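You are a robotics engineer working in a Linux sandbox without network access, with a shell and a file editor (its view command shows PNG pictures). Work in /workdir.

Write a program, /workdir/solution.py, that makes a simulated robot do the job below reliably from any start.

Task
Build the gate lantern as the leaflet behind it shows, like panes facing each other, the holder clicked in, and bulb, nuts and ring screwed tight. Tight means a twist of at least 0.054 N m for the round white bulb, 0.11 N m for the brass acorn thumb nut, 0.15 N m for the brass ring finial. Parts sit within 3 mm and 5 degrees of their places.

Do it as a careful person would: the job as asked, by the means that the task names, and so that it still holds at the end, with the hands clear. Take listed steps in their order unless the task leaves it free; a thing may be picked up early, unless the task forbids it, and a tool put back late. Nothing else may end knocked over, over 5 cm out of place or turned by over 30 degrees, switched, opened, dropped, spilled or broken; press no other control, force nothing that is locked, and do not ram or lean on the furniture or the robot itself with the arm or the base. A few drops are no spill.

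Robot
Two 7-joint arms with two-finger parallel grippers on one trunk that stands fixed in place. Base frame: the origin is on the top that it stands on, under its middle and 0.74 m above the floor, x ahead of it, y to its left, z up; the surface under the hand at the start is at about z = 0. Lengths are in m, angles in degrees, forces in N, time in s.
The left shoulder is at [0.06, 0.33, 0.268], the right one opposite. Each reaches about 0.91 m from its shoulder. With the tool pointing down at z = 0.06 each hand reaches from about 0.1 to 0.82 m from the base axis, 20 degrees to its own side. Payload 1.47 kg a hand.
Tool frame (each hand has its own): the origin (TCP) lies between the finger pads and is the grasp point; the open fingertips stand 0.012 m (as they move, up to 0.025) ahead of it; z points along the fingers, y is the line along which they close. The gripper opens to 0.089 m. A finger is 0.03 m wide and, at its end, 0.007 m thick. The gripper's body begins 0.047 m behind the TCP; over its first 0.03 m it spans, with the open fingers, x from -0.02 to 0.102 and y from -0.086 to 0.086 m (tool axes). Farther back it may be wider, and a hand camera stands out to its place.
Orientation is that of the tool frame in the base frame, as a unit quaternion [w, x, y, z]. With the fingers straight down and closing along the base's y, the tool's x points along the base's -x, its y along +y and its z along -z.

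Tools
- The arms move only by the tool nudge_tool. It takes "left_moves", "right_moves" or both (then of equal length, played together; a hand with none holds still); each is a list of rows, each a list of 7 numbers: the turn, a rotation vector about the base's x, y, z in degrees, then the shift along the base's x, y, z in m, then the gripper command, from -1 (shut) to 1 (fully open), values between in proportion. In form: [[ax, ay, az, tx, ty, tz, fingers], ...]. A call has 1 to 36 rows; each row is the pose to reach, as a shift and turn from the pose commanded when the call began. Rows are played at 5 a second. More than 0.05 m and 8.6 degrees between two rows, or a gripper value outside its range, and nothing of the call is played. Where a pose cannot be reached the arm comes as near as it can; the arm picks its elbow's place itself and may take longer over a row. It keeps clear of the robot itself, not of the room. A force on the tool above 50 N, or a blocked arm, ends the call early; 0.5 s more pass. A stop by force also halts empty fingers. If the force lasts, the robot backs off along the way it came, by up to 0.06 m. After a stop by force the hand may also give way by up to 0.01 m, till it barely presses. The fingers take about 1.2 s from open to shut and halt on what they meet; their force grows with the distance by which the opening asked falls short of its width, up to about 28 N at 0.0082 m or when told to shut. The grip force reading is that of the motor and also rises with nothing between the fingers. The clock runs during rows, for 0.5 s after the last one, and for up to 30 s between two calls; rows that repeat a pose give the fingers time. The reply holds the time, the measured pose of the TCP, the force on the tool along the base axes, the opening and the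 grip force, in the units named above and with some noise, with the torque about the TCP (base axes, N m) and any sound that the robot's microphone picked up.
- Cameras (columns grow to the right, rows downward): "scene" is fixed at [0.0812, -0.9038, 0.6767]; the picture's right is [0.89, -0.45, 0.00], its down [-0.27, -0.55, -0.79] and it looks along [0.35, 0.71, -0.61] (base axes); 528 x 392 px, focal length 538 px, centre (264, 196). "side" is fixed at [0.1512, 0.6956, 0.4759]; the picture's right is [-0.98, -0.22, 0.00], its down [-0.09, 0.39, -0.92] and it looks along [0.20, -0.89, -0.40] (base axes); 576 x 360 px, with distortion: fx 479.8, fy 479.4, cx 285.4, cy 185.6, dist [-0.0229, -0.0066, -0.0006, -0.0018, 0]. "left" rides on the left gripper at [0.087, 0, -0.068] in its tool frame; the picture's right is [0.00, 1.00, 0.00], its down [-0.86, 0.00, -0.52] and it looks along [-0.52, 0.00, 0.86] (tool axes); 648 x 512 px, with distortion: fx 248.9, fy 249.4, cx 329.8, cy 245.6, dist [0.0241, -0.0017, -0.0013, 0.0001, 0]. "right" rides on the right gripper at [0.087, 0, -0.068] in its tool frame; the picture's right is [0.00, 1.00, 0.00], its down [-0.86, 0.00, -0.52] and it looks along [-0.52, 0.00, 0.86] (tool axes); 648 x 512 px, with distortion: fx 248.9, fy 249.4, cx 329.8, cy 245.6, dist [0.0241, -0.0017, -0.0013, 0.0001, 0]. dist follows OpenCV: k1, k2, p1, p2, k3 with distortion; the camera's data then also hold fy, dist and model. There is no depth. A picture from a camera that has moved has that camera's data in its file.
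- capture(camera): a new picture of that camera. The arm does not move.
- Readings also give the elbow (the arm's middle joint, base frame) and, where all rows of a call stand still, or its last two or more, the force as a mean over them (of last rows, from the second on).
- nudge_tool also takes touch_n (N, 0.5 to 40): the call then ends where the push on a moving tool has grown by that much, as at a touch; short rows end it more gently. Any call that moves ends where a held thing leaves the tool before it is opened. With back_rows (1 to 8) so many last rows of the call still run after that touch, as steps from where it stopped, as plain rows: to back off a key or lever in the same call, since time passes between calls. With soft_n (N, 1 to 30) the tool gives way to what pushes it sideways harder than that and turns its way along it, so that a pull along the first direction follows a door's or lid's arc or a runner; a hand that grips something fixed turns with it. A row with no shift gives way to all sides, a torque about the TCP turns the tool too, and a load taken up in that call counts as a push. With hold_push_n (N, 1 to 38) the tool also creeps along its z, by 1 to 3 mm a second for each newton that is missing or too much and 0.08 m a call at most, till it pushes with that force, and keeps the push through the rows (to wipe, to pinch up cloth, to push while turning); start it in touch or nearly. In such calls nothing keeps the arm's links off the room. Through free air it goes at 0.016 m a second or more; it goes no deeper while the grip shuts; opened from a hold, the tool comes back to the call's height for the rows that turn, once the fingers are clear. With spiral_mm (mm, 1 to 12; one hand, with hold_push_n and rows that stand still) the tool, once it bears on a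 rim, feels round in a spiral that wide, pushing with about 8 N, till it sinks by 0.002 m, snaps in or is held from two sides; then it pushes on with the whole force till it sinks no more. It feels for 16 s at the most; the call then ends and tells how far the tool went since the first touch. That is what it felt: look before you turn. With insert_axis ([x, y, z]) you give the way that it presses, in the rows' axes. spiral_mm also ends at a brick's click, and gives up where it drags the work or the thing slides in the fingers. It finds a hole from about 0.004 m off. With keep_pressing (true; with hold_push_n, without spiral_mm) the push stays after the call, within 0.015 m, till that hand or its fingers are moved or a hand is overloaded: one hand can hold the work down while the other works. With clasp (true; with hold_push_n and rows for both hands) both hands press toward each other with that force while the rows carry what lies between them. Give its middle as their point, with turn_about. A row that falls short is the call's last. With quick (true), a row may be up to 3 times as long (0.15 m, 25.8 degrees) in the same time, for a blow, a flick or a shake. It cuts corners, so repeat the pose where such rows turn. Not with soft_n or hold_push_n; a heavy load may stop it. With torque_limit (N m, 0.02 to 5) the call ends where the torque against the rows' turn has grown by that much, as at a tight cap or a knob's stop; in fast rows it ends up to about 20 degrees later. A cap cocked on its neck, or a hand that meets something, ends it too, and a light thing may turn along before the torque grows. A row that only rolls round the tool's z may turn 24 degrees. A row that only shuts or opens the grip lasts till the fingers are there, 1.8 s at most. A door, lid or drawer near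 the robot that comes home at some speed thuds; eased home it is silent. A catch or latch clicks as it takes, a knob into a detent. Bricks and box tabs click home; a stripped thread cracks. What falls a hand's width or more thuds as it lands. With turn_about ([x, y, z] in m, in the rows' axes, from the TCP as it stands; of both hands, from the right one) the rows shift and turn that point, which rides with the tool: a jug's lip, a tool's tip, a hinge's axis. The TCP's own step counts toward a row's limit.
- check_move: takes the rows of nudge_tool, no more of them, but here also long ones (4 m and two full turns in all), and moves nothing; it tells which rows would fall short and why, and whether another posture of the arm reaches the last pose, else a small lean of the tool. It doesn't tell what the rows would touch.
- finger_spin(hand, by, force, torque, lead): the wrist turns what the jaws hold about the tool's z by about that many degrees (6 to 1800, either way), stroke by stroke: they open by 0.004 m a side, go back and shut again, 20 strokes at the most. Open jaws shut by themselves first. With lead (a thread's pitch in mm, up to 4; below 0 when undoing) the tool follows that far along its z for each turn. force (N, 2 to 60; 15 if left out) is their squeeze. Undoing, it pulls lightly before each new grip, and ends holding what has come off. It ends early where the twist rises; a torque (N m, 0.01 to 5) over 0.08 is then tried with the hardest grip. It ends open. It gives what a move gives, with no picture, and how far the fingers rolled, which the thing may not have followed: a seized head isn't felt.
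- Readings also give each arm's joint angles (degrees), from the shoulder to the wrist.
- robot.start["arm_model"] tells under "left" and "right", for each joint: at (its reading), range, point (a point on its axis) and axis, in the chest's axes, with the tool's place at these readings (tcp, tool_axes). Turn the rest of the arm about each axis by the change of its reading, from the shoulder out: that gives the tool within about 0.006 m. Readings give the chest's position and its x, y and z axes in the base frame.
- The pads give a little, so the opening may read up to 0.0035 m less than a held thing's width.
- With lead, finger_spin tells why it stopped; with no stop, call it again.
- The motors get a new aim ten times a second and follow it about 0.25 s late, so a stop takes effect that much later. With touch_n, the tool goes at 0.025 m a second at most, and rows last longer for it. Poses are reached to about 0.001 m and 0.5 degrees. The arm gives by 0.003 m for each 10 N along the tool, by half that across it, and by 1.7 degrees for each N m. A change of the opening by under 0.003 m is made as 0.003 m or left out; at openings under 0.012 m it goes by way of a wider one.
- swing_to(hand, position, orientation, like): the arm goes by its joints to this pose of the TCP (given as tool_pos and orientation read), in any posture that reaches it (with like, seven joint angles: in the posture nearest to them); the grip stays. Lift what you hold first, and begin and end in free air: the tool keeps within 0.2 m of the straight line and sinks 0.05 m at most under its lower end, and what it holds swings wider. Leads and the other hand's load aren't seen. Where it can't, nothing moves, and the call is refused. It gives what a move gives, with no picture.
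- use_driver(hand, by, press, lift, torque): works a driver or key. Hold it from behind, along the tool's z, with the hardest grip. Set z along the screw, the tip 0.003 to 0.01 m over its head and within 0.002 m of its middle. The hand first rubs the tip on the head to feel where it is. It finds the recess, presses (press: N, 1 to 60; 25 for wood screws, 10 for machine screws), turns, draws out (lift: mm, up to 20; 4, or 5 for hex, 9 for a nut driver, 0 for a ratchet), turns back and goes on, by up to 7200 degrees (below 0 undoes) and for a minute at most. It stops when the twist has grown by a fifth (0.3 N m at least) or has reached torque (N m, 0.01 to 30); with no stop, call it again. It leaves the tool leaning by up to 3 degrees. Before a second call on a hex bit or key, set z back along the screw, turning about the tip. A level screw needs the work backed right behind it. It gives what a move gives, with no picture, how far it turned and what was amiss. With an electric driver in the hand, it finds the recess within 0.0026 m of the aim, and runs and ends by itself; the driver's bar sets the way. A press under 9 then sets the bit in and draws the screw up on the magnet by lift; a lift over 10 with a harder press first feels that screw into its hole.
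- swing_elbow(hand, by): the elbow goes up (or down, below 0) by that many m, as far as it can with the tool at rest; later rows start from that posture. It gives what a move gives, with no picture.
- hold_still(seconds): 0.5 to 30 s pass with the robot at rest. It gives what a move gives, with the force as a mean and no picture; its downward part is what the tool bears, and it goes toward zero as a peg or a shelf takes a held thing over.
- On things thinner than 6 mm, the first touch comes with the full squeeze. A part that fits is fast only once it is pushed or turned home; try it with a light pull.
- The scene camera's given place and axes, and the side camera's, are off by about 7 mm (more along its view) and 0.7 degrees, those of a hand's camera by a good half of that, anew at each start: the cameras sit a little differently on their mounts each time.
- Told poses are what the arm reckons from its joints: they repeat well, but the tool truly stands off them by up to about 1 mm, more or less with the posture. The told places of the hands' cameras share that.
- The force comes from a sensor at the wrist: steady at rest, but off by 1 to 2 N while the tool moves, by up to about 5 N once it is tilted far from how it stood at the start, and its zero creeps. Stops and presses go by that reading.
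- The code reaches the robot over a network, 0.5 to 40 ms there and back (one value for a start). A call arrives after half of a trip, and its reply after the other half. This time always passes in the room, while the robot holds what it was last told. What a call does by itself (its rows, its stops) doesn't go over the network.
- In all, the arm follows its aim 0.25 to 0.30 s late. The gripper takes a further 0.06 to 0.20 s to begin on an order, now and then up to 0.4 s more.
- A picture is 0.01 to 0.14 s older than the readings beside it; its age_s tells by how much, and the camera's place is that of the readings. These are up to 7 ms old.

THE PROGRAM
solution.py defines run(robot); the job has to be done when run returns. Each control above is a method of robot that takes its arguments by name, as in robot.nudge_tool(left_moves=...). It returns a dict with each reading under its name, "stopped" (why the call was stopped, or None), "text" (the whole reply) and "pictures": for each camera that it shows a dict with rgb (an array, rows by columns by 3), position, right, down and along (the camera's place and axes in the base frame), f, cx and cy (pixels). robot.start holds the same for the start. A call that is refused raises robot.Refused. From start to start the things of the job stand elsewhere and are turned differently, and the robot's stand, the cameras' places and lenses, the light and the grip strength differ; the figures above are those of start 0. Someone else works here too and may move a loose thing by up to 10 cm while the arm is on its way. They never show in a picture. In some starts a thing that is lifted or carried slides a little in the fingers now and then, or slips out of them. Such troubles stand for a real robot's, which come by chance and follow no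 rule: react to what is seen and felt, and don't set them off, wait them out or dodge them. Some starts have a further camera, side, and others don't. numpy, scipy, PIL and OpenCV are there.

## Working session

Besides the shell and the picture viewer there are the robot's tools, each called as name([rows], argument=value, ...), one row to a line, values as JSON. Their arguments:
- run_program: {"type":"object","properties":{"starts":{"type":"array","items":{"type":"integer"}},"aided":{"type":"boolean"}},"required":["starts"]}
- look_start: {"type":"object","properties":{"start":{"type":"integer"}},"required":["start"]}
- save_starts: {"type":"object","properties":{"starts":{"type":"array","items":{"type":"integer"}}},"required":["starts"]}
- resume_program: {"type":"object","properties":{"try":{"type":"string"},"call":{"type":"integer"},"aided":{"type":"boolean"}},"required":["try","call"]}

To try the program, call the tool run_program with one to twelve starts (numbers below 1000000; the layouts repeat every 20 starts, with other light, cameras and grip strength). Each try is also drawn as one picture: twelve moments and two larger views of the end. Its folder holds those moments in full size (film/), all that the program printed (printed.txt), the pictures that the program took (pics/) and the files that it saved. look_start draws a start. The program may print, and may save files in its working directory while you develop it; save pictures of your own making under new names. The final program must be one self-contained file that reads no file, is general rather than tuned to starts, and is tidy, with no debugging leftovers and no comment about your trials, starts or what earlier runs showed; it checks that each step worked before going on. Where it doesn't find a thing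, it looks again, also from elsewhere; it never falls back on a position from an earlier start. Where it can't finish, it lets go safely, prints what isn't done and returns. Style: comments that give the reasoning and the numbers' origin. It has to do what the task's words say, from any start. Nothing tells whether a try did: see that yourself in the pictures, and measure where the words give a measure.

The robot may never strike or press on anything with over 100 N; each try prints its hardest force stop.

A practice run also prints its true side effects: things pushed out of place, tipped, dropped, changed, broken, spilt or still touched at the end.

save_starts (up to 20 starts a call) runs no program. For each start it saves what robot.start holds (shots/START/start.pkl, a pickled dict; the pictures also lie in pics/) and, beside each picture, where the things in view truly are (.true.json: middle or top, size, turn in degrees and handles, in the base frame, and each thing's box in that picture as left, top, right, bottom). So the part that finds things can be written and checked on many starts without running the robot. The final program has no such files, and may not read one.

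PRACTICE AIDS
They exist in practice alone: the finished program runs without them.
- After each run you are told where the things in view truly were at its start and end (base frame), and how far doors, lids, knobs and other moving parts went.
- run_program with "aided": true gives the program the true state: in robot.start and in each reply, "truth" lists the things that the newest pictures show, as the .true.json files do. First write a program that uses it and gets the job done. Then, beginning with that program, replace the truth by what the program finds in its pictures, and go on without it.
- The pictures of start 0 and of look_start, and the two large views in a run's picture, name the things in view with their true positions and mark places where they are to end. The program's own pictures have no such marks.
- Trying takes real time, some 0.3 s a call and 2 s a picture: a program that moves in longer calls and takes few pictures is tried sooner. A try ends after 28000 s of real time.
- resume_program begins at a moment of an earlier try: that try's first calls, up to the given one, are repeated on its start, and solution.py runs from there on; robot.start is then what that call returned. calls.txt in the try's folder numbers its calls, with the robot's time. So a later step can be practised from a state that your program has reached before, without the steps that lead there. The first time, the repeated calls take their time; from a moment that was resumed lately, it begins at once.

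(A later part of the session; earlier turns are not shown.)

View /workdir/v/a.png

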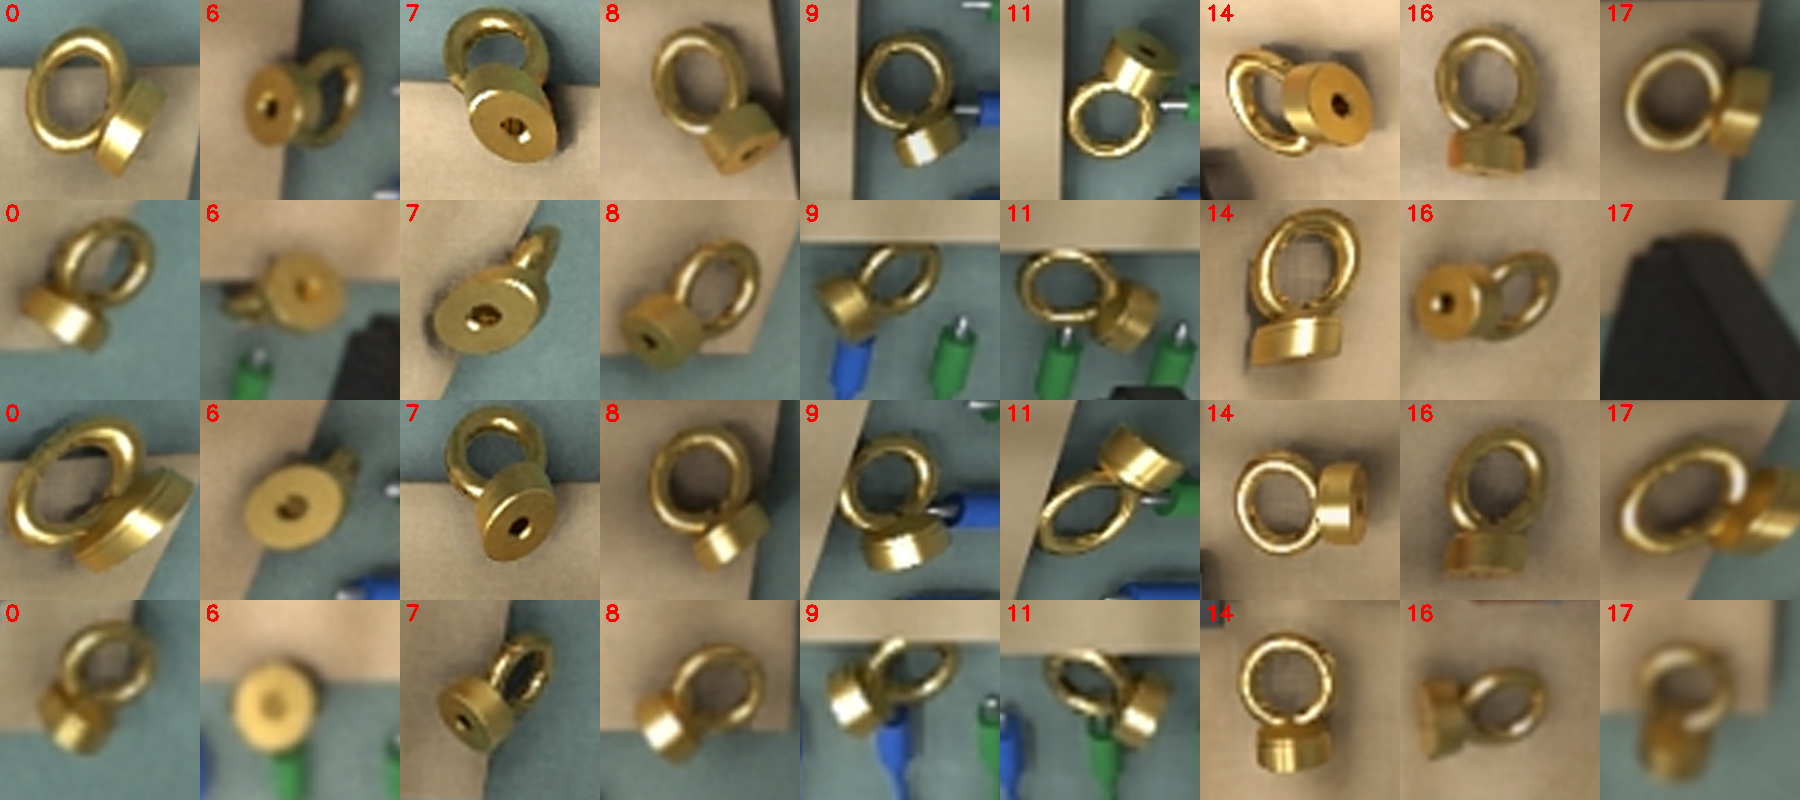

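```bash
cd /workdir && ls -la . src dev v | head -120 && cat src/10_geometry.py src/20_gripper.py
```

```text
.:
total 56
drwxr-xr-x  9 agent agent  4096 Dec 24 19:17 .
drwxr-xr-x 22 root  root   4096 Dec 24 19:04 ..
drwxr-xr-x  3 agent agent  4096 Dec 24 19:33 dev
drwxr-xr-x  2 agent agent  4096 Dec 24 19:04 pics
drwxr-xr-x 15 agent agent  4096 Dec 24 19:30 runs
drwxr-xr-x 22 agent agent  4096 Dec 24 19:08 shots
-rw-r--r--  1 agent agent 17109 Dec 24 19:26 solution.py
drwxr-xr-x  2 agent agent  4096 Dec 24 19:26 src
drwxr-xr-x  3 agent agent  4096 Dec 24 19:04 start0
drwxr-xr-x  2 agent agent  4096 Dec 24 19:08 v

dev:
total 67188
drwxr-xr-x 3 agent agent     4096 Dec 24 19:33 .
drwxr-xr-x 9 agent agent     4096 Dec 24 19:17 ..
-rw-r--r-- 1 agent agent     3904 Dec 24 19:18 ba.py
-rw-r--r-- 1 agent agent     1096 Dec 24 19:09 base.py
-rw-r--r-- 1 agent agent      194 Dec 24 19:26 build.py
-rw-r--r-- 1 agent agent     2676 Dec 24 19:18 cal0.pkl
-rw-r--r-- 1 agent agent     3756 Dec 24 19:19 cal1.pkl
-rw-r--r-- 1 agent agent 36854263 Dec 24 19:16 ex0.pkl
-rw-r--r-- 1 agent agent 31874332 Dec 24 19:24 ex1.pkl
-rw-r--r-- 1 agent agent     1537 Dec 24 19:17 lib.py
-rw-r--r-- 1 agent agent     3131 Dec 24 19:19 models.py
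-rw-r--r-- 1 agent agent     1090 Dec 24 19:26 r_survey.py
drwxr-xr-x 2 agent agent     4096 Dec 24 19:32 sv
-rw-r--r-- 1 agent agent      238 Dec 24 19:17 t1.py
-rw-r--r-- 1 agent agent     2221 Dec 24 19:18 t2.py
-rw-r--r-- 1 agent agent     1718 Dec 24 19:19 t3.py
-rw-r--r-- 1 agent agent     1013 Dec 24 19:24 t4.py
-rw-r--r-- 1 agent agent      729 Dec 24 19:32 t5.py
-rw-r--r-- 1 agent agent      842 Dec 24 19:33 t6.py

src:
total 36
drwxr-xr-x 2 agent agent 4096 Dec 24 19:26 .
drwxr-xr-x 9 agent agent 4096 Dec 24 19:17 ..
-rw-r--r-- 1 agent agent 4166 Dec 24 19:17 10_geometry.py
-rw-r--r-- 1 agent agent 2011 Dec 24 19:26 20_gripper.py
-rw-r--r-- 1 agent agent 5348 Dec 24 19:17 30_vision.py
-rw-r--r-- 1 agent agent 4492 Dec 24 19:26 50_hand.py

v:
total 7296
drwxr-xr-x 2 agent agent    4096 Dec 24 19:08 .
drwxr-xr-x 9 agent agent    4096 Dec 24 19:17 ..
-rw-r--r-- 1 agent agent 1606928 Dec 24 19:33 a.png
-rw-r--r-- 1 agent agent 1942409 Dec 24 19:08 b.png
-rw-r--r-- 1 agent agent 3905648 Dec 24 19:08 scenes.png
import itertools

import cv2
import numpy as np
from scipy import ndimage
from scipy.spatial.transform import Rotation

MM = 0.001
X, Y, Z = np.eye(3)


# ---------------------------------------------------------------- poses

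def turn(axis, degrees):
    return Rotation.from_rotvec(np.asarray(axis, float) * degrees, degrees=True).as_matrix()


def pose(p=(0, 0, 0), R=np.eye(3)):
    T = np.eye(4)
    T[:3, :3], T[:3, 3] = R, p
    return T


def inv(T):
    return pose(-T[:3, :3].T @ T[:3, 3], T[:3, :3].T)


def apply(T, points):
    return np.asarray(points, float) @ T[:3, :3].T + T[:3, 3]


def shifted(T, d):
    return pose(T[:3, 3] + d, T[:3, :3])


def unit(v):
    v = np.asarray(v, float)
    return v / np.maximum(np.linalg.norm(v, axis=-1, keepdims=True), 1e-12)


def rotvec(R):
    return Rotation.from_matrix(R).as_rotvec(degrees=True)


def wrap(angle, period=360):
    return (angle + period / 2) % period - period / 2


def heading(v):
    return float(np.degrees(np.arctan2(v[1], v[0])))


def angle_between(a, b):
    return float(np.degrees(np.arccos(np.clip(unit(a) @ unit(b), -1, 1))))


def swing(a, b):
    """The smallest rotation that takes direction a to direction b."""
    return turn(unit(np.cross(a, b)), angle_between(a, b))


# ---------------------------------------------------------------- shapes

class Mesh:
    """Edges (two ends and the two faces' normals) and triangles of a solid."""

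    def __init__(self, ends, normals, tris, tri_normals):
        self.ends, self.normals, self.tris, self.tri_normals = ends, normals, tris, tri_normals
        # Faces that meet at over 35 degrees show a line even where both are in view.
        self.crease = (normals[:, 0] * normals[:, 1]).sum(1) < np.cos(np.radians(35))

    def __add__(self, other):
        return Mesh(*(np.concatenate(pair) for pair in zip(self.arrays(), other.arrays())))

    def arrays(self):
        return self.ends, self.normals, self.tris, self.tri_normals

    def at(self, T):
        R = T[:3, :3]
        return Mesh(apply(T, self.ends), self.normals @ R.T, apply(T, self.tris), self.tri_normals @ R.T)


def loft(rings):
    """A skin over closed rings of points (mm), anticlockwise, listed from below round the outside."""
    p = np.asarray(rings, float) * MM
    q = np.roll(p, -1, axis=1)
    normal = unit(np.cross(q[1:] - p[:-1], p[1:] - q[:-1]))
    for band in normal:
        if np.all(np.abs(band[:, 2]) > 0.9999):     # a flat cap, also over a grooved outline
            band[:] = Z * np.sign(band[:, 2].sum())
    ends = np.concatenate([np.stack([p[1:-1], q[1:-1]], 2), np.stack([q[:-1], q[1:]], 2)]).reshape(-1, 2, 3)
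    sides = np.concatenate([np.stack([normal[:-1], normal[1:]], 2),
                            np.stack([normal, np.roll(normal, -1, axis=1)], 2)]).reshape(-1, 2, 3)
    tris = np.concatenate([np.stack([p[:-1], q[:-1], q[1:]], 2), np.stack([p[:-1], q[1:], p[1:]], 2)]).reshape(-1, 3, 3)
    real = np.linalg.norm(ends[:, 0] - ends[:, 1], axis=1) > 1e-7
    solid = np.linalg.norm(np.cross(tris[:, 1] - tris[:, 0], tris[:, 2] - tris[:, 0]), axis=1) > 1e-12
    return Mesh(ends[real], sides[real], tris[solid], np.tile(normal.reshape(-1, 3), (2, 1))[solid])


def lathe(profile, sides=32):
    """A solid from its (radius, height) outline in mm; with few sides the radius is that of the flats."""
    a = (np.arange(sides) + 0.5) * 2 * np.pi / sides
    k = 1 / np.cos(np.pi / sides) if sides <= 8 else 1 / np.cos(np.pi / sides) ** 0.5
    return loft([np.c_[k * r * np.cos(a), k * r * np.sin(a), np.full(sides, z)] for r, z in profile])


def prism(outline, z0, z1):
    o = np.asarray(outline, float)
    mid = o * 0 + o.mean(0)
    return loft([np.c_[xy, np.full(len(o), z)] for xy, z in ((mid, z0), (o, z0), (o, z1), (mid, z1))])


def box(x0, x1, y0, y1, z0, z1):
    return prism([(x0, y0), (x1, y0), (x1, y1), (x0, y1)], z0, z1)


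def bore(radius, z):
    """The mouth of a hole in a level face."""
    return lathe([(radius + 0.01, z), (radius, z), (radius, z - 0.01)], 20)


def fourfold(mesh):
    copies = [mesh.at(pose(R=turn(Z, a))) for a in (0, 90, 180, 270)]
    return sum(copies[1:], copies[0])


# ---------------------------------------------------------------- the gripper's shape

WIDEST = 88.8 * MM
CAMERA_SEAT = pose([0.087, 0, -0.068], np.array([[0, 1, 0], [-0.8549, 0, -0.5188], [-0.5188, 0, 0.8549]]).T)


def fingertip(opening):
    """How far the fingertips stand ahead of the TCP: 12 mm when open, up to 25 mm on their 55 mm links."""
    return -0.030 + np.sqrt(0.055 ** 2 - (0.0355 - (WIDEST - opening) / 2) ** 2)


def gripper_boxes(opening):
    """Boxes (mm, tool frame) round pads, finger backs, knuckles, body and camera, measured on side views."""
    y, t = opening / MM / 2, fingertip(opening) / MM
    finger = [(-15, 15, y, y + 7, t - 42, t), (-9, 9, y, y + 13, t - 42, t - 9),
              (-16, 16, y + 1, y + 28, t - 56, t - 42), (-16, 16, y + 1, y + 49, t - 95, t - 56)]
    mirrored = [(x0, x1, -y1, -y0, z0, z1) for x0, x1, y0, y1, z0, z1 in finger]
    return finger + mirrored + [(-22, 22, -53, 53, -80, -47), (-38, 38, -53, 53, -190, -80),
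                                (-56, -33, -14, 14, -120, -83), (70, 108, -12, 12, -102, -58)]


def gripper_mesh(opening):
    boxes = [box(*b) for b in gripper_boxes(opening)]
    return sum(boxes[1:], boxes[0])


def gripper_points(opening):
    """Points on the gripper's boxes, about 5 mm apart."""
    clouds = []
    for b in gripper_boxes(opening):
        axes = [np.linspace(lo, hi, int((hi - lo) / 5) + 2) for lo, hi in zip(b[::2], b[1::2])]
        grid = np.stack(np.meshgrid(*axes, indexing='ij'), -1)
        skin = np.ones(grid.shape[:3], bool)
        skin[1:-1, 1:-1, 1:-1] = False
        clouds.append(grid[skin])
    return np.concatenate(clouds) * MM


def down(facing):
    """The tool pointing straight down, its camera on the side that this heading names."""
    return turn(Z, facing) @ np.diag([1.0, -1.0, -1.0])


def lean_and_facing(R):
    """A tool's orientation as down(facing) followed by a lean (rotation vector)."""
    lean = swing(-Z, R[:, 2])
    return rotvec(lean), heading(lean.T @ R[:, 0])
```

```bash
cd /workdir && cat src/30_vision.py src/50_hand.py dev/build.py dev/lib.py dev/r_survey.py
```

```text
# ---------------------------------------------------------------- pictures and edge fitting

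class View:
    """A picture with its camera's pose (told pose times the mount's error, once that is known)."""

    def __init__(self, picture, mount=np.eye(4)):
        axes = np.array([picture['right'], picture['down'], picture['along']], float).T
        self.told = pose(picture['position'], Rotation.from_matrix(axes).as_matrix())
        self.T = self.told @ mount
        self.focal = np.array([picture['f'], picture.get('fy', picture['f'])], float)
        self.centre = np.array([picture['cx'], picture['cy']], float)
        self.dist = np.asarray(picture.get('dist', np.zeros(5)), float)
        self.rgb = np.asarray(picture['rgb'], np.float32)
        self.smooth = cv2.GaussianBlur(self.rgb, (0, 0), 0.6)
        self.free = np.ones(self.rgb.shape[:2], bool)     # pixels that the own gripper does not cover

    @property
    def eye(self):
        return self.T[:3, 3]

    def project(self, points):
        """Pixel columns and rows; points behind the camera or far aside land outside the picture."""
        c = apply(inv(self.T), points)
        depth = np.maximum(c[..., 2], 1e-6)
        x, y = np.clip(c[..., 0] / depth, -2, 2), np.clip(c[..., 1] / depth, -2, 2)
        k1, k2, p1, p2, k3 = self.dist
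        r2 = x * x + y * y
        k = 1 + r2 * (k1 + r2 * (k2 + r2 * k3))
        bent = np.stack([x * k + 2 * p1 * x * y + p2 * (r2 + 2 * x * x),
                         y * k + p1 * (r2 + 2 * y * y) + 2 * p2 * x * y], -1)
        return bent * self.focal + self.centre - PIXEL_ORIGIN

    def sees(self, uv, border=3):
        h, w = self.free.shape
        u, v = uv[..., 0], uv[..., 1]
        inside = (u > border) & (u < w - 1 - border) & (v > border) & (v < h - 1 - border)
        return inside & self.free[np.clip(v, 0, h - 1).round().astype(int), np.clip(u, 0, w - 1).round().astype(int)]

    def hidden(self, points, mesh, slack=0.7 * MM):
        """Which points lie behind a face of the mesh."""
        towards = ((self.eye - mesh.tris[:, 0]) * mesh.tri_normals).sum(1) > 0
        tris = (mesh.tris[towards] - self.eye).astype(np.float32)
        ray = (points - self.eye).astype(np.float32)
        if not len(tris) or not len(ray):
            return np.zeros(len(ray), bool)
        # The ray's weights on the three corners: all positive inside, summing to over 1 behind.
        duals = np.cross(tris[:, [1, 2, 0]], tris[:, [2, 0, 1]])
        volume = (duals[:, 0] * tris[:, 0]).sum(1)
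        duals /= np.where(np.abs(volume) < 1e-14, 1e-14, volume)[:, None, None]
        a, b, c = (ray @ duals[:, i].T for i in range(3))
        limit = 1 + slack / np.linalg.norm(ray, axis=1, keepdims=True)
        return ((a > 0) & (b > 0) & (c > 0) & (a + b + c > limit)).any(1)

    def outline(self, mesh, blockers=(), spacing=3.0):
        """Points on the mesh's visible lines, some pixels apart: places, line directions, edge, fraction."""
        a, b = mesh.ends[:, 0], mesh.ends[:, 1]
        facing = np.einsum('ijk,ik->ij', mesh.normals, self.eye - (a + b) / 2) > 0
        drawn = np.flatnonzero((facing[:, 0] != facing[:, 1]) | (facing[:, 0] & mesh.crease))
        length = np.minimum(np.linalg.norm(self.project(a[drawn]) - self.project(b[drawn]), axis=1), 600) / spacing
        ends = np.cumsum(length)
        marks = np.arange(0.5, ends[-1], 1.0) if len(ends) else np.zeros(0)
        k = np.searchsorted(ends, marks)
        edge, t = drawn[k], 1 - (ends[k] - marks) / length[k]
        points = a[edge] + t[:, None] * (b - a)[edge]
        keep = self.sees(self.project(points))
        for solid in (mesh, *blockers):
            keep[keep] = ~self.hidden(points[keep], solid)
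        return points[keep], unit(b - a)[edge[keep]], edge[keep], t[keep]

    def across(self, points, directions):
        """Pixels of the points, their lines' normals in the picture, and pixels gained along those per metre."""
        uv = self.project(points)
        along = unit(self.project(points + 1e-4 * directions) - uv)
        normal = along[:, ::-1] * [1, -1]
        rate = np.stack([((self.project(points + 1e-4 * e) - uv) * normal).sum(1) / 1e-4 for e in (X, Y, Z)], 1)
        return uv, normal, rate

    def edges_near(self, uv, normal, reach):
        """For each point the offset (pixels along its normal) and strength of the best colour step within reach."""
        s = np.arange(-reach - 1.5, reach + 1.51, 0.5)
        line = uv[:, None] + s[None, :, None] * normal[:, None]
        tangent = (normal[:, ::-1] * [1, -1])[:, None]
        profile = sum(cv2.remap(self.smooth, (line + k * tangent).astype(np.float32), None, cv2.INTER_CUBIC,
                                borderMode=cv2.BORDER_REPLICATE) for k in (-1, 0, 1)) / 3
        step = np.linalg.norm(profile[:, 2:] - profile[:, :-2], axis=2)
        before, here, after = step[:, :-2], step[:, 1:-1], step[:, 2:]
        s = s[2:-2]
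        merit = np.where((here >= before) & (here > after), np.sqrt(here) * np.exp(-0.7 * (s / reach) ** 2), 0)
        i = (np.arange(len(uv)), merit.argmax(1))
        bend = np.minimum(before[i] - 2 * here[i] + after[i], -1e-6)
        offset = s[i[1]] + np.clip(0.25 * (before[i] - after[i]) / bend, -0.25, 0.25)
        return offset, np.where(merit[i] > 0, here[i], 0)


PIXEL_ORIGIN = 0.5


# ---------------------------------------------------------------- one arm

class Trouble(Exception):
    """A step went wrong in a way that a fresh look and another attempt may mend."""


class Hand:
    def __init__(self, robot, name, hands):
        self.robot, self.name, self.hands = robot, name, hands
        self.side = 1 if name == 'left' else -1
        self.shoulder = np.array(robot.start['arm_model'][name]['point'][0][:2]) + robot.start['chest position'][:2]
        self.mount = np.eye(4)
        self.read(robot.start)
        self.aim, self.samples = self.T, 1
        self.command = 1.0

    def read(self, reply):
        w, x, y, z = reply[self.name + '_orientation']
        self.T = pose(reply[self.name + '_tool_pos'], Rotation.from_quat([x, y, z, w]).as_matrix())
        self.force = np.array(reply[self.name + '_wrist_force'])
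        self.moment = np.array(reply[self.name + '_moment'])
        self.opening = reply[self.name + '_opening']
        self.squeeze = reply[self.name + '_grasp_force']
        self.joints = np.array(reply[self.name + '_joint angles'])

    def call(self, tool, **arguments):
        self.reply = getattr(self.robot, tool)(**arguments)
        for hand in self.hands:
            hand.read(self.reply)
        return self.reply

    @property
    def p(self):
        return self.T[:3, 3]

    def roll(self, T):
        """The wrist's turn from the middle of its range, where the camera points away from the shoulder."""
        return wrap(lean_and_facing(T[:3, :3])[1] - heading(T[:2, 3] - self.shoulder))

    def rows(self, poses, command):
        return [[*map(float, rotvec(T[:3, :3] @ self.aim[:3, :3].T)), *map(float, T[:3, 3] - self.aim[:3, 3]),
                 float(command)] for T in poses]

    def play(self, poses, **options):
        """Run through the poses; True if the last was sent without a stop."""
        for k in range(0, len(poses), 36):
            part = poses[k:k + 36]
            reply = self.call('nudge_tool', **{self.name + '_moves': self.rows(part, self.command)}, **options)
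            if reply['stopped']:
                self.resync()
                return False
            self.aim = part[-1]
        return True

    def resync(self):
        self.aim, self.samples = self.T, 1

    def settle_aim(self):
        """Rows count from the commanded pose, which is never told. In free air the readings scatter
        by some 0.4 mm about it, so a running mean of them gives it better than the last one."""
        if np.linalg.norm(self.p - self.aim[:3, 3]) > 2 * MM:
            self.resync()
        self.samples = min(self.samples + 1, 4)
        self.aim = pose(self.aim[:3, 3] + (self.p - self.aim[:3, 3]) / self.samples, self.T[:3, :3])

    def line(self, start, goal, step=0.045):
        """Poses from start to goal; the wrist turns the way that keeps it inside its range."""
        (lean0, _), (lean1, _) = lean_and_facing(start[:3, :3]), lean_and_facing(goal[:3, :3])
        p0, p1, roll0, roll1 = start[:3, 3], goal[:3, 3], self.roll(start), self.roll(goal)
        if abs(wrap(roll1 - roll0)) < 30:
            roll1 = roll0 + wrap(roll1 - roll0)
        azimuth0 = heading(p0[:2] - self.shoulder)
        spin = roll1 - roll0 + wrap(heading(p1[:2] - self.shoulder) - azimuth0)
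        n = int(np.ceil(max(np.linalg.norm(p1 - p0) / step, np.hypot(spin, np.linalg.norm(lean1 - lean0)) / 7.5, 1)))
        return [pose(p0 + s * (p1 - p0), turn(lean0 + s * (lean1 - lean0), 1) @ down(azimuth0 + roll0 + s * spin))
                for s in np.arange(1, n + 1) / n]

    def go(self, *goals, step=0.045):
        """Move through free air, and make sure that the hand got there."""
        poses = []
        for goal in goals:
            poses += self.line(poses[-1] if poses else self.aim, goal, step)
        done = self.play(poses)
        self.settle_aim()
        if not done or not self.is_at(goals[-1]):
            raise Trouble(f'the {self.name} hand did not get to {goals[-1][:3, 3].round(3)}: {self.reply["stopped"]}')

    def is_at(self, T):
        return np.linalg.norm(self.p - T[:3, 3]) < 4 * MM and np.linalg.norm(rotvec(self.T[:3, :3] @ T[:3, :3].T)) < 2

    def look(self):
        picture = self.robot.capture(camera=self.name)['pictures'][self.name]
        return self.view_of(picture)

    def view_of(self, picture):
        view = View(picture, self.mount)
        view.hand, view.tool, view.opening = self.name, self.T, self.opening
        return view
import glob,sys
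src=''.join(open(f).read() for f in sorted(glob.glob('/workdir/src/*.py')))
for extra in sys.argv[1:]: src+='\n\n'+open(extra).read()
open('/workdir/solution.py','w').write(src)
import glob,pickle,json
import numpy as np, cv2
def load(upto='99'):
    ns={}
    src=''.join(open(f).read() for f in sorted(glob.glob('/workdir/src/*.py')) if f.split('/')[-1][:2]<=upto)
    exec(compile(src,'/workdir/solution.py','exec'),ns); return ns
def overlay(view,items,scale=4,crop=None,pad=12,size=None):
    """items: list of meshes (world)"""
    pts=[]
    for m in items:
        P=view.outline(m,[o for o in items if o is not m],spacing=1.5)[0]
        pts.append(view.project(P))
    allp=np.concatenate(pts)
    h,w=view.rgb.shape[:2]
    if crop is None:
        if len(allp)==0: crop=(0,0,w,h)
        else: crop=(max(0,int(allp[:,0].min())-pad),max(0,int(allp[:,1].min())-pad),min(w,int(allp[:,0].max())+pad),min(h,int(allp[:,1].max())+pad))
    x0,y0,x1,y1=crop
    if size: scale=size/max(x1-x0,y1-y0)
    im=np.clip(255*(view.rgb[y0:y1,x0:x1,::-1]/255)**0.75,0,255).astype(np.uint8)
    im=cv2.resize(im,None,fx=scale,fy=scale,interpolation=cv2.INTER_CUBIC)
    for uv in allp:
        u,v=(uv-[x0,y0]+0.5)*scale-0.5
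        cv2.circle(im,(int(round(u*16)),int(round(v*16))),12,(0,0,255) ,-1,cv2.LINE_AA,4)
    if size:
        out=np.zeros((size,size,3),np.uint8); out[:im.shape[0],:im.shape[1]]=im[:size,:size]; im=out
    return im
def grid(ims,cols):
    h=max(i.shape[0] for i in ims); w=max(i.shape[1] for i in ims)
    rows=(len(ims)+cols-1)//cols
    out=np.zeros((rows*h,cols*w,3),np.uint8)
    for k,i in enumerate(ims): out[k//cols*h:k//cols*h+i.shape[0],k%cols*w:k%cols*w+i.shape[1]]=i
    return out
import pickle
def run(robot):
    hands=[]; hands+=[Hand(robot,n,hands) for n in ('left','right')]
    L,R=hands; shots=[]
    tr=robot.start['truth']; tr=tr['things'] if isinstance(tr,dict) and 'things' in tr else tr
    print(str(tr)[:200])
    fr=[t for t in tr if t['name']=='square top frame'][0]['centre']
    b=np.array([fr[0]+0.005,fr[1]+0.165,0])
    def snap(h,tag):
        pic=robot.capture(camera=h.name)['pictures'][h.name]
        shots.append(dict(pic=pic,T=h.T,hand=h.name,w=h.opening,tag=tag,q=h.joints))
    def park(h): h.go(pose([0.3,0.45*h.side,0.3],down(0)))
    park(L)
    for h in (R,L):
        s=h.side
        for p,f in (([0.40,0.40*s,0.26],0),([0.25,0.28*s,0.26],-90*s),([0.40,0.22*s,0.26],0),([0.45,0.12*s,0.26],-90*s),([0.40,0.02*s,0.26],0)):
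            h.go(pose(p,down(f))); snap(h,'survey')
        az=heading(b[:2]-h.shoulder)
        for r in (-135,-45,45,135):
            h.go(pose(b+[0,0,0.19],down(az+r))); snap(h,'cal')
        h.go(pose(b+[0,0,0.26],down(az))); park(h)
    pickle.dump(dict(shots=shots,base=b,truth=tr),open('survey.pkl','wb'))
```

```bash
cd /workdir && cat dev/models.py dev/ba.py
```

```text
from lib import *
globals().update(load('30'))
def m_base(d):
    plate=lathe([(0,0),(d['h1'],0),(d['h1'],d['z1']),(d['h2'],d['z1']),(d['h2'],d['z2']),(0,d['z2'])],4)
    rod=lathe([(d['rr'],d['z2']),(d['rr'],d['zr']),(0,d['zr'])],16).at(pose([d['a']*MM,d['a']*MM,0]))
    stub=lathe([(d['rs'],d['z2']),(d['rs'],d['zs']),(0,d['zs'])],20)
    return plate+fourfold(rod)+stub
def m_frame(d):
    return lathe([(d['i'],d['t']/2),(d['i'],0),(d['o'],0),(d['o'],d['t']),(d['i'],d['t']),(d['i'],d['t']/2)],4)+fourfold(bore(d['rh'],d['t']).at(pose([d['a']*MM,d['a']*MM,0])))
def m_post(d):
    h,g,b=d['h'],d['g'],d['b']
    side=np.array([(h,-h),(h,-g),(b,-g),(b,g),(h,g)])
    o=np.concatenate([side@turn(Z,a)[:2,:2].T for a in (0,90,180,270)])
    return prism(o,0,d['H'])+bore(d['rb'],d['H'])
def m_pane(d): return box(-d['w'],d['w'],-d['t'],d['t'],0,d['H'])
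D=dict(base=dict(h1=63,z1=8,h2=58,z2=14,rr=2.5,zr=125,a=44,rs=4,zs=24),frame=dict(i=32,o=59,t=6,rh=3.5,a=44),
 post=dict(h=9,g=2.2,b=5,H=95,rb=3.2),pane=dict(w=39.5,t=1.5,H=88))
M=dict(base=m_base,frame=m_frame,post=m_post,pane=m_pane)
def m_base(d):
    plate=lathe([(0,0),(d['h1'],0),(d['h1'],d['z1']),(d['h2'],d['z1']),(d['h2'],d['z2']),(0,d['z2'])],4)
    rod=lathe([(d['rr'],d['z2']),(d['rr'],d['zr']-1),(d['rr']-0.7,d['zr']),(0,d['zr'])],16).at(pose([d['a']*MM,d['a']*MM,0]))
    rail=box(d['r0'],d['r1'],-d['rl'],d['rl'],d['z2'],d['rz'])
    stub=lathe([(d['rs'],d['z2']),(d['rs'],d['zs']-1),(d['rs']-0.8,d['zs']),(0,d['zs'])],20)
    return plate+fourfold(rod+rail)+stub
D['base'].update(h1=65,z1=8.5,h2=59.5,z2=17,zs=31,zr=127,a=46,r0=41,r1=43.5,rl=37,rz=21,rs=4.5)
def m_holder(d): return lathe([(0,0),(d['r'],0),(d['r'],d['H']),(d['ri'],d['H']),(d['ri'],d['zi']),(0,d['zi'])])
def m_refl(d): return lathe([(d['ri'],d['z1']),(d['r0']-2,0),(d['r0'],0),(d['r1'],d['z1']),(d['r2'],d['H']),(d['ri'],d['H']),(d['ri'],d['z1'])])
def m_bulb(d):
    a=np.radians(np.linspace(-30,90,9))
    return lathe([(0,0),(3,0),(d['rc'],3),(d['rc'],d['z0']),(d['r1'],d['z1']),(d['r2'],d['z2'])]+[(d['R']*np.cos(t),d['H']-d['R']+d['R']*np.sin(t)) for t in a])
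def m_stand(d): return lathe([(d['ri'],0),(d['r'],0),(d['r'],d['H']),(d['ri'],d['H']),(d['ri'],0)])
def m_nut(d): return lathe([(0,0),(d['r'],0),(d['r'],d['z1']),(d['r2'],d['z2']),(d['r3'],d['z3']),(0,d['H'])],24)
def m_disc(d): return lathe([(d['ri'],d['H']/2),(d['ri'],0),(d['r'],0),(d['r'],d['H']),(d['ri'],d['H']),(d['ri'],d['H']/2)])
def m_roof(d): return lathe([(0,d['z0']),(d['r'],d['z0']),(d['r'],d['z1']),(d['r2'],d['z2']),(0,d['z2'])],8)+lathe([(d['rn'],d['z2']),(d['rn'],d['zn']),(0,d['zn'])],24)+lathe([(d['rs'],d['zn']),(d['rs'],d['H']-1),(d['rs']-.7,d['H']),(0,d['H'])],16)
D.update(holder=dict(r=13,H=45,ri=7.5,zi=28),refl=dict(r0=29.5,r1=17.5,z1=30,r2=17.5,H=40,ri=14),bulb=dict(rc=7,z0=16,r1=9,z1=22,r2=13,z2=34,R=20.5,H=74),stand=dict(r=17,ri=8,H=12),
 nut=dict(r=8.5,z1=11,r2=7.3,z2=14,r3=4.3,z3=16.2,H=17),disc=dict(r=24,H=10,ri=3.5),roof=dict(r=50,z0=6,z1=9,r2=12,z2=42,rn=12,zn=54,rs=2.5,H=69))
M.update(base=m_base,holder=m_holder,refl=m_refl,bulb=m_bulb,stand=m_stand,nut=m_nut,disc=m_disc,roof=m_roof)
from models import *
import scipy.sparse as sp
def mask_open(v):
    m=np.ones(v.free.shape,np.uint8)
    cv2.fillPoly(m,[np.array([(195,275),(245,280),(250,345),(190,512),(0,512),(0,420),(110,370)]),np.array([(415,280),(470,275),(550,370),(648,420),(648,512),(460,512),(410,345)])],0)
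    m[425:]=0; v.free=m>0
def twist(x): return pose(x[:3]*MM,Rotation.from_rotvec(x[3:],degrees=True).as_matrix())
def bundle(shots,objs,D,M,free,mounts,vd=None,reaches=(8,6,4,3,2,2,2),mount_free=True,vs=(0.3,0.03),maxd=0.33,verbose=True,hold_mount_z=False):
    """objs: list of dict(kind,T,sig[6], views optional)"""
    views=[View(s['pic']) for s in shots]
    for v,s in zip(views,shots):
        if s.get('w',0.089)>0.085: mask_open(v)
    if vd is None: vd=np.zeros((len(views),6))
    dims=[(k,n) for k in free for n in free[k]]
    hands=['left','right']
    od=np.zeros((len(objs),6))
    N=12+6*len(views)+6*len(objs)+len(dims)
    for reach in reaches:
        meshes={k:M[k](D[k]) for k in {o['kind'] for o in objs}}
        dm={}
        for k,n in dims:
            d=dict(D[k]); d[n]+=0.002; dm[k,n]=(M[k](d).ends-meshes[k].ends)/0.002
        world=[meshes[o['kind']].at(o['T']) for o in objs]
        A=np.zeros((N,N)); b=np.zeros(N); stat={}
        for vi,(v,s) in enumerate(zip(views,shots)):
            hi=hands.index(s['hand'])
            v.T=v.told@twist(mounts[s['hand']])@twist(vd[vi])
            for oi,o in enumerate(objs):
                if 'views' in o and vi not in o['views']: continue
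                if np.linalg.norm(o['T'][:3,3]-v.eye)>maxd: continue
                P,dr,e,t=v.outline(world[oi],[w for j,w in enumerate(world) if j!=oi and ('views' not in objs[j] or vi in objs[j]['views'])],spacing=2.5)
                if len(P)<5: continue
                uv,n,rate=v.across(P,dr); off,st=v.edges_near(uv,n,reach)
                w=np.clip((st-3)/25,0,1)**2/(1+(off/(0.25*reach))**2)**2/0.3**2/4
                J=np.zeros((len(P),N))
                rc=rate@v.T[:3,:3]; pc=apply(inv(v.T),P)
                jc=-np.c_[rc*MM,np.cross(pc,rc)*np.pi/180]
                J[:,6*hi:6*hi+6]=jc; J[:,12+6*vi:18+6*vi]=jc
                c=12+6*len(views)+6*oi
                J[:,c:c+6]=np.c_[rate*MM,np.cross(P-o['T'][:3,3],rate)*np.pi/180]
                for di,(k,nm) in enumerate(dims):
                    if k==o['kind']:
                        de=dm[k,nm][e]; dx=(de[:,0]*(1-t[:,None])+de[:,1]*t[:,None])@o['T'][:3,:3].T
                        J[:,N-len(dims)+di]=(dx*rate).sum(1)
                use=np.flatnonzero(np.abs(J).sum(0)>0); Ju=J[:,use]
                A[np.ix_(use,use)]+=Ju.T@(Ju*w[:,None]); b[use]+=Ju.T@(w*off)
                stat.setdefault(o['kind'],[]).append(off[st>20])
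        sig=np.concatenate([np.tile([4,4,4,.5,.5,.5],2)*(1 if mount_free else 1e-4),np.tile([vs[0]]*3+[vs[1]]*3,len(views))]+[np.array(o['sig'],float)+1e-4 for o in objs]+[np.full(len(dims),1.0)])
        cur=np.concatenate([mounts['left']*mount_free,mounts['right']*mount_free,vd.ravel(),od.ravel(),np.zeros(len(dims))])
        x=np.linalg.solve(A+np.diag(sig**-2.),b-cur/sig**2)
        mounts['left']+=x[:6]; mounts['right']+=x[6:12]; vd+=x[12:12+6*len(views)].reshape(-1,6)
        dx=x[12+6*len(views):N-len(dims)].reshape(-1,6); od+=dx
        for o,d in zip(objs,dx):
            tw=twist(d); o['T']=pose(o['T'][:3,3]+tw[:3,3],tw[:3,:3]@o['T'][:3,:3])
        for (k,n),d in zip(dims,x[N-len(dims):]): D[k][n]+=d
    if verbose:
        print({k:round(float(np.median(np.abs(np.concatenate(v)))),2) for k,v in stat.items()})
        for h in hands: print(h,mounts[h].round(2))
        for k in free: print(k,{n:round(float(x),2) for n,x in D[k].items()})
        for o in objs: print(o['kind'],(o['T'][:3,3]*1000).round(2),rotvec(o['T'][:3,:3]).round(2))
    for vi,(v,s) in enumerate(zip(views,shots)): v.T=v.told@twist(mounts[s['hand']])@twist(vd[vi])
    return views,vd
```

View /workdir/start0/pics/000_scene.png

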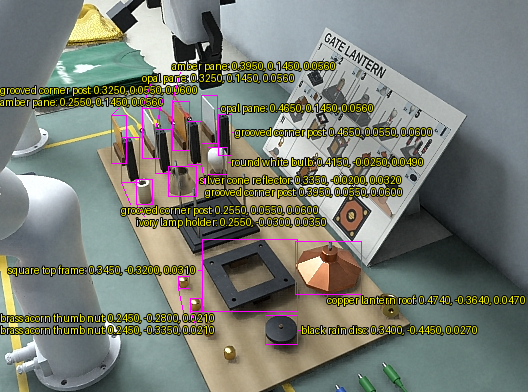

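View /workdir/v/a.png

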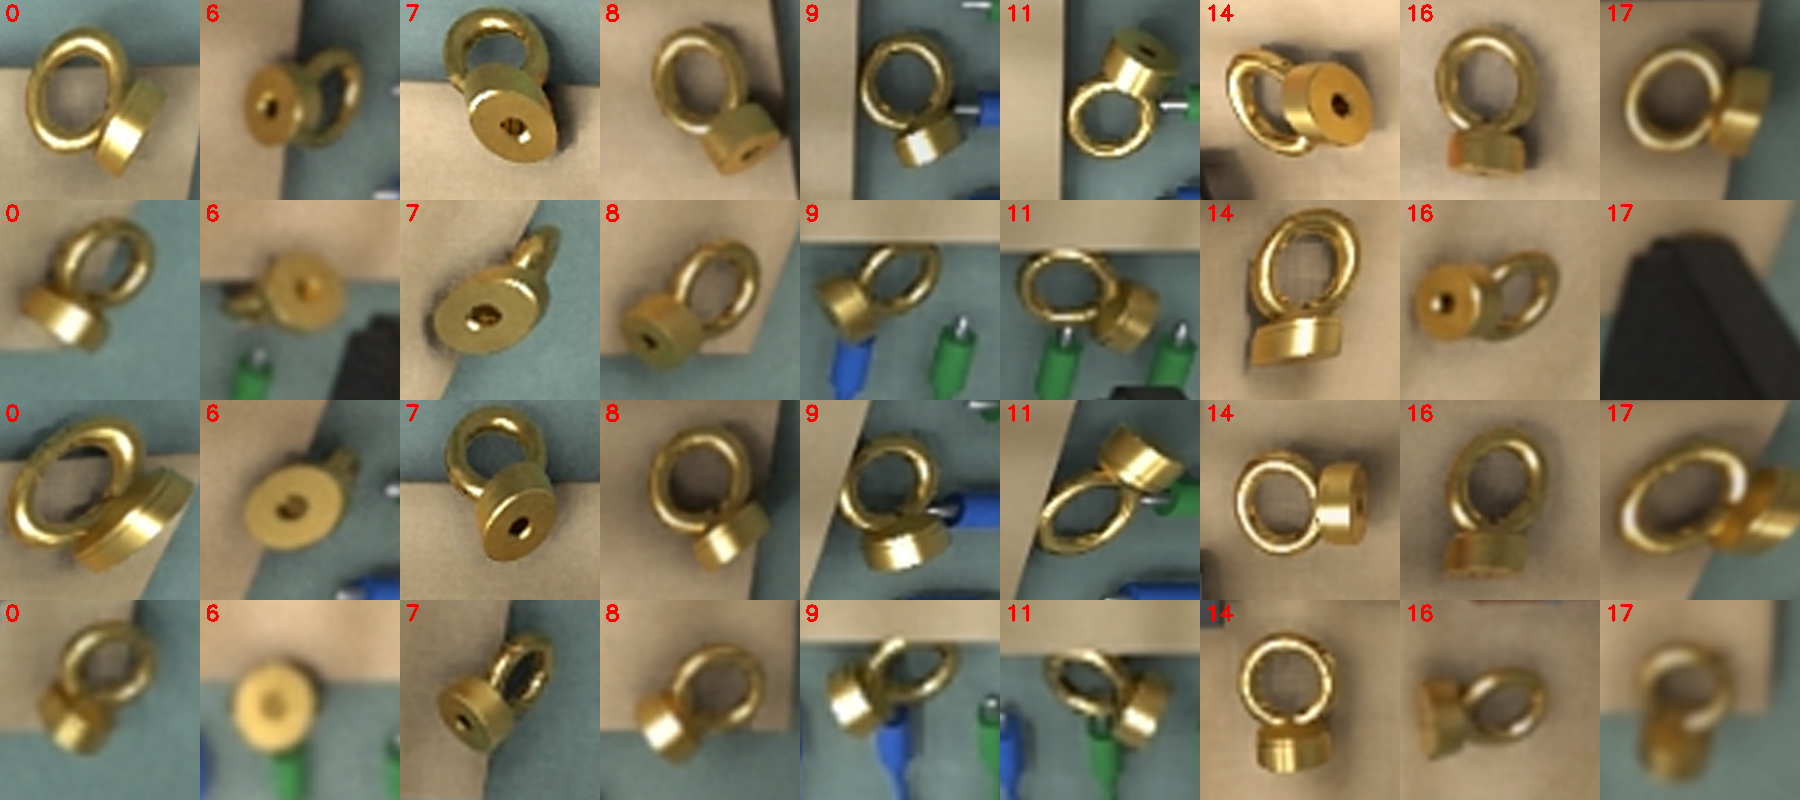

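```bash
cd /workdir && cat dev/t5.py dev/t6.py; cat start0/pics/000_scene.true.json 2>/dev/null | head -50; ls start0/pics shots/0 shots/0/*; ls runs
```

```text
from ba import *
ims=[]
for s in (0,6,7,8,9,11,14,16,17):
    d=pickle.load(open(f'sv/{s}.pkl','rb')); b=d['base']; S=d['shots']
    # orthophoto at z=0.02, median over views
    xs=np.arange(0.13,0.57,0.00125)+b[0]-0.35; ys=np.arange(0.25,-0.56,-0.00125)+b[1]+0.155
    Yy,Xx=np.meshgrid(ys,xs[::-1]); P=np.stack([Xx,Yy,0*Xx+0.02],-1); st=[]
    for sh in S:
        v=View(sh['pic']); mask_open(v); uv=v.project(P)
        im=cv2.remap(v.rgb,uv.astype(np.float32),None,1); im[~v.sees(uv)|(np.linalg.norm(P-v.eye,axis=2)>0.45)]=np.nan; st.append(im)
    im=np.nan_to_num(np.nanmedian(st,0))[...,::-1].astype(np.uint8).copy(); cv2.putText(im,str(s),(5,20),0,0.7,(0,0,255),2); ims.append(im)
cv2.imwrite('../v/a.png',grid(ims,3))
from ba import *
ims=[]
ring={0:(578,37),6:(612,125),7:(566,33),8:(593,58),9:(625,152),11:(622,125),14:(530,115),16:(562,88),17:(597,52)}
def crop(v,P,half=0.035,size=200):
    c=v.project(P); r=half*249/max(apply(inv(v.T),P)[2],0.05)
    A=np.float32([[size/(2*r),0,-(c[0]-r)*size/(2*r)],[0,size/(2*r),-(c[1]-r)*size/(2*r)]])
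    return np.clip(cv2.warpAffine(v.rgb,A,(size,size),flags=cv2.INTER_CUBIC),0,255)[...,::-1].astype(np.uint8).copy()
rows=[]
for s,(u,w) in ring.items():
    d=pickle.load(open(f'sv/{s}.pkl','rb')); b=d['base']; S=d['shots']
    P=np.array([0.57+b[0]-0.35-w*0.00125,0.25+b[1]+0.155-u*0.00125,0.02]); print(s,P.round(3))
    col=[crop(View(S[i]['pic']),P) for i in (0,1,2,3)]
    for c in col: cv2.putText(c,str(s),(5,20),0,0.7,(0,0,255),2)
    rows.append(np.vstack(col))
cv2.imwrite('../v/a.png',np.hstack(rows))
shots/0/start.pkl

shots/0:
pics
start.pkl

shots/0/pics:
000_left.json
000_left.png
000_left.true.json
000_right.json
000_right.png
000_right.true.json
000_scene.json
000_scene.png
000_scene.true.json
000_side.json
000_side.png
000_side.true.json

start0/pics:
000_left.json
000_left.png
000_right.json
000_right.png
000_scene.json
000_scene.png
000_side.json
000_side.png
002_start0
003_start0
004_start0
005_start0
006_start6
007_start0
007_start11
007_start14
007_start16
007_start17
007_start7
007_start8
007_start9
```

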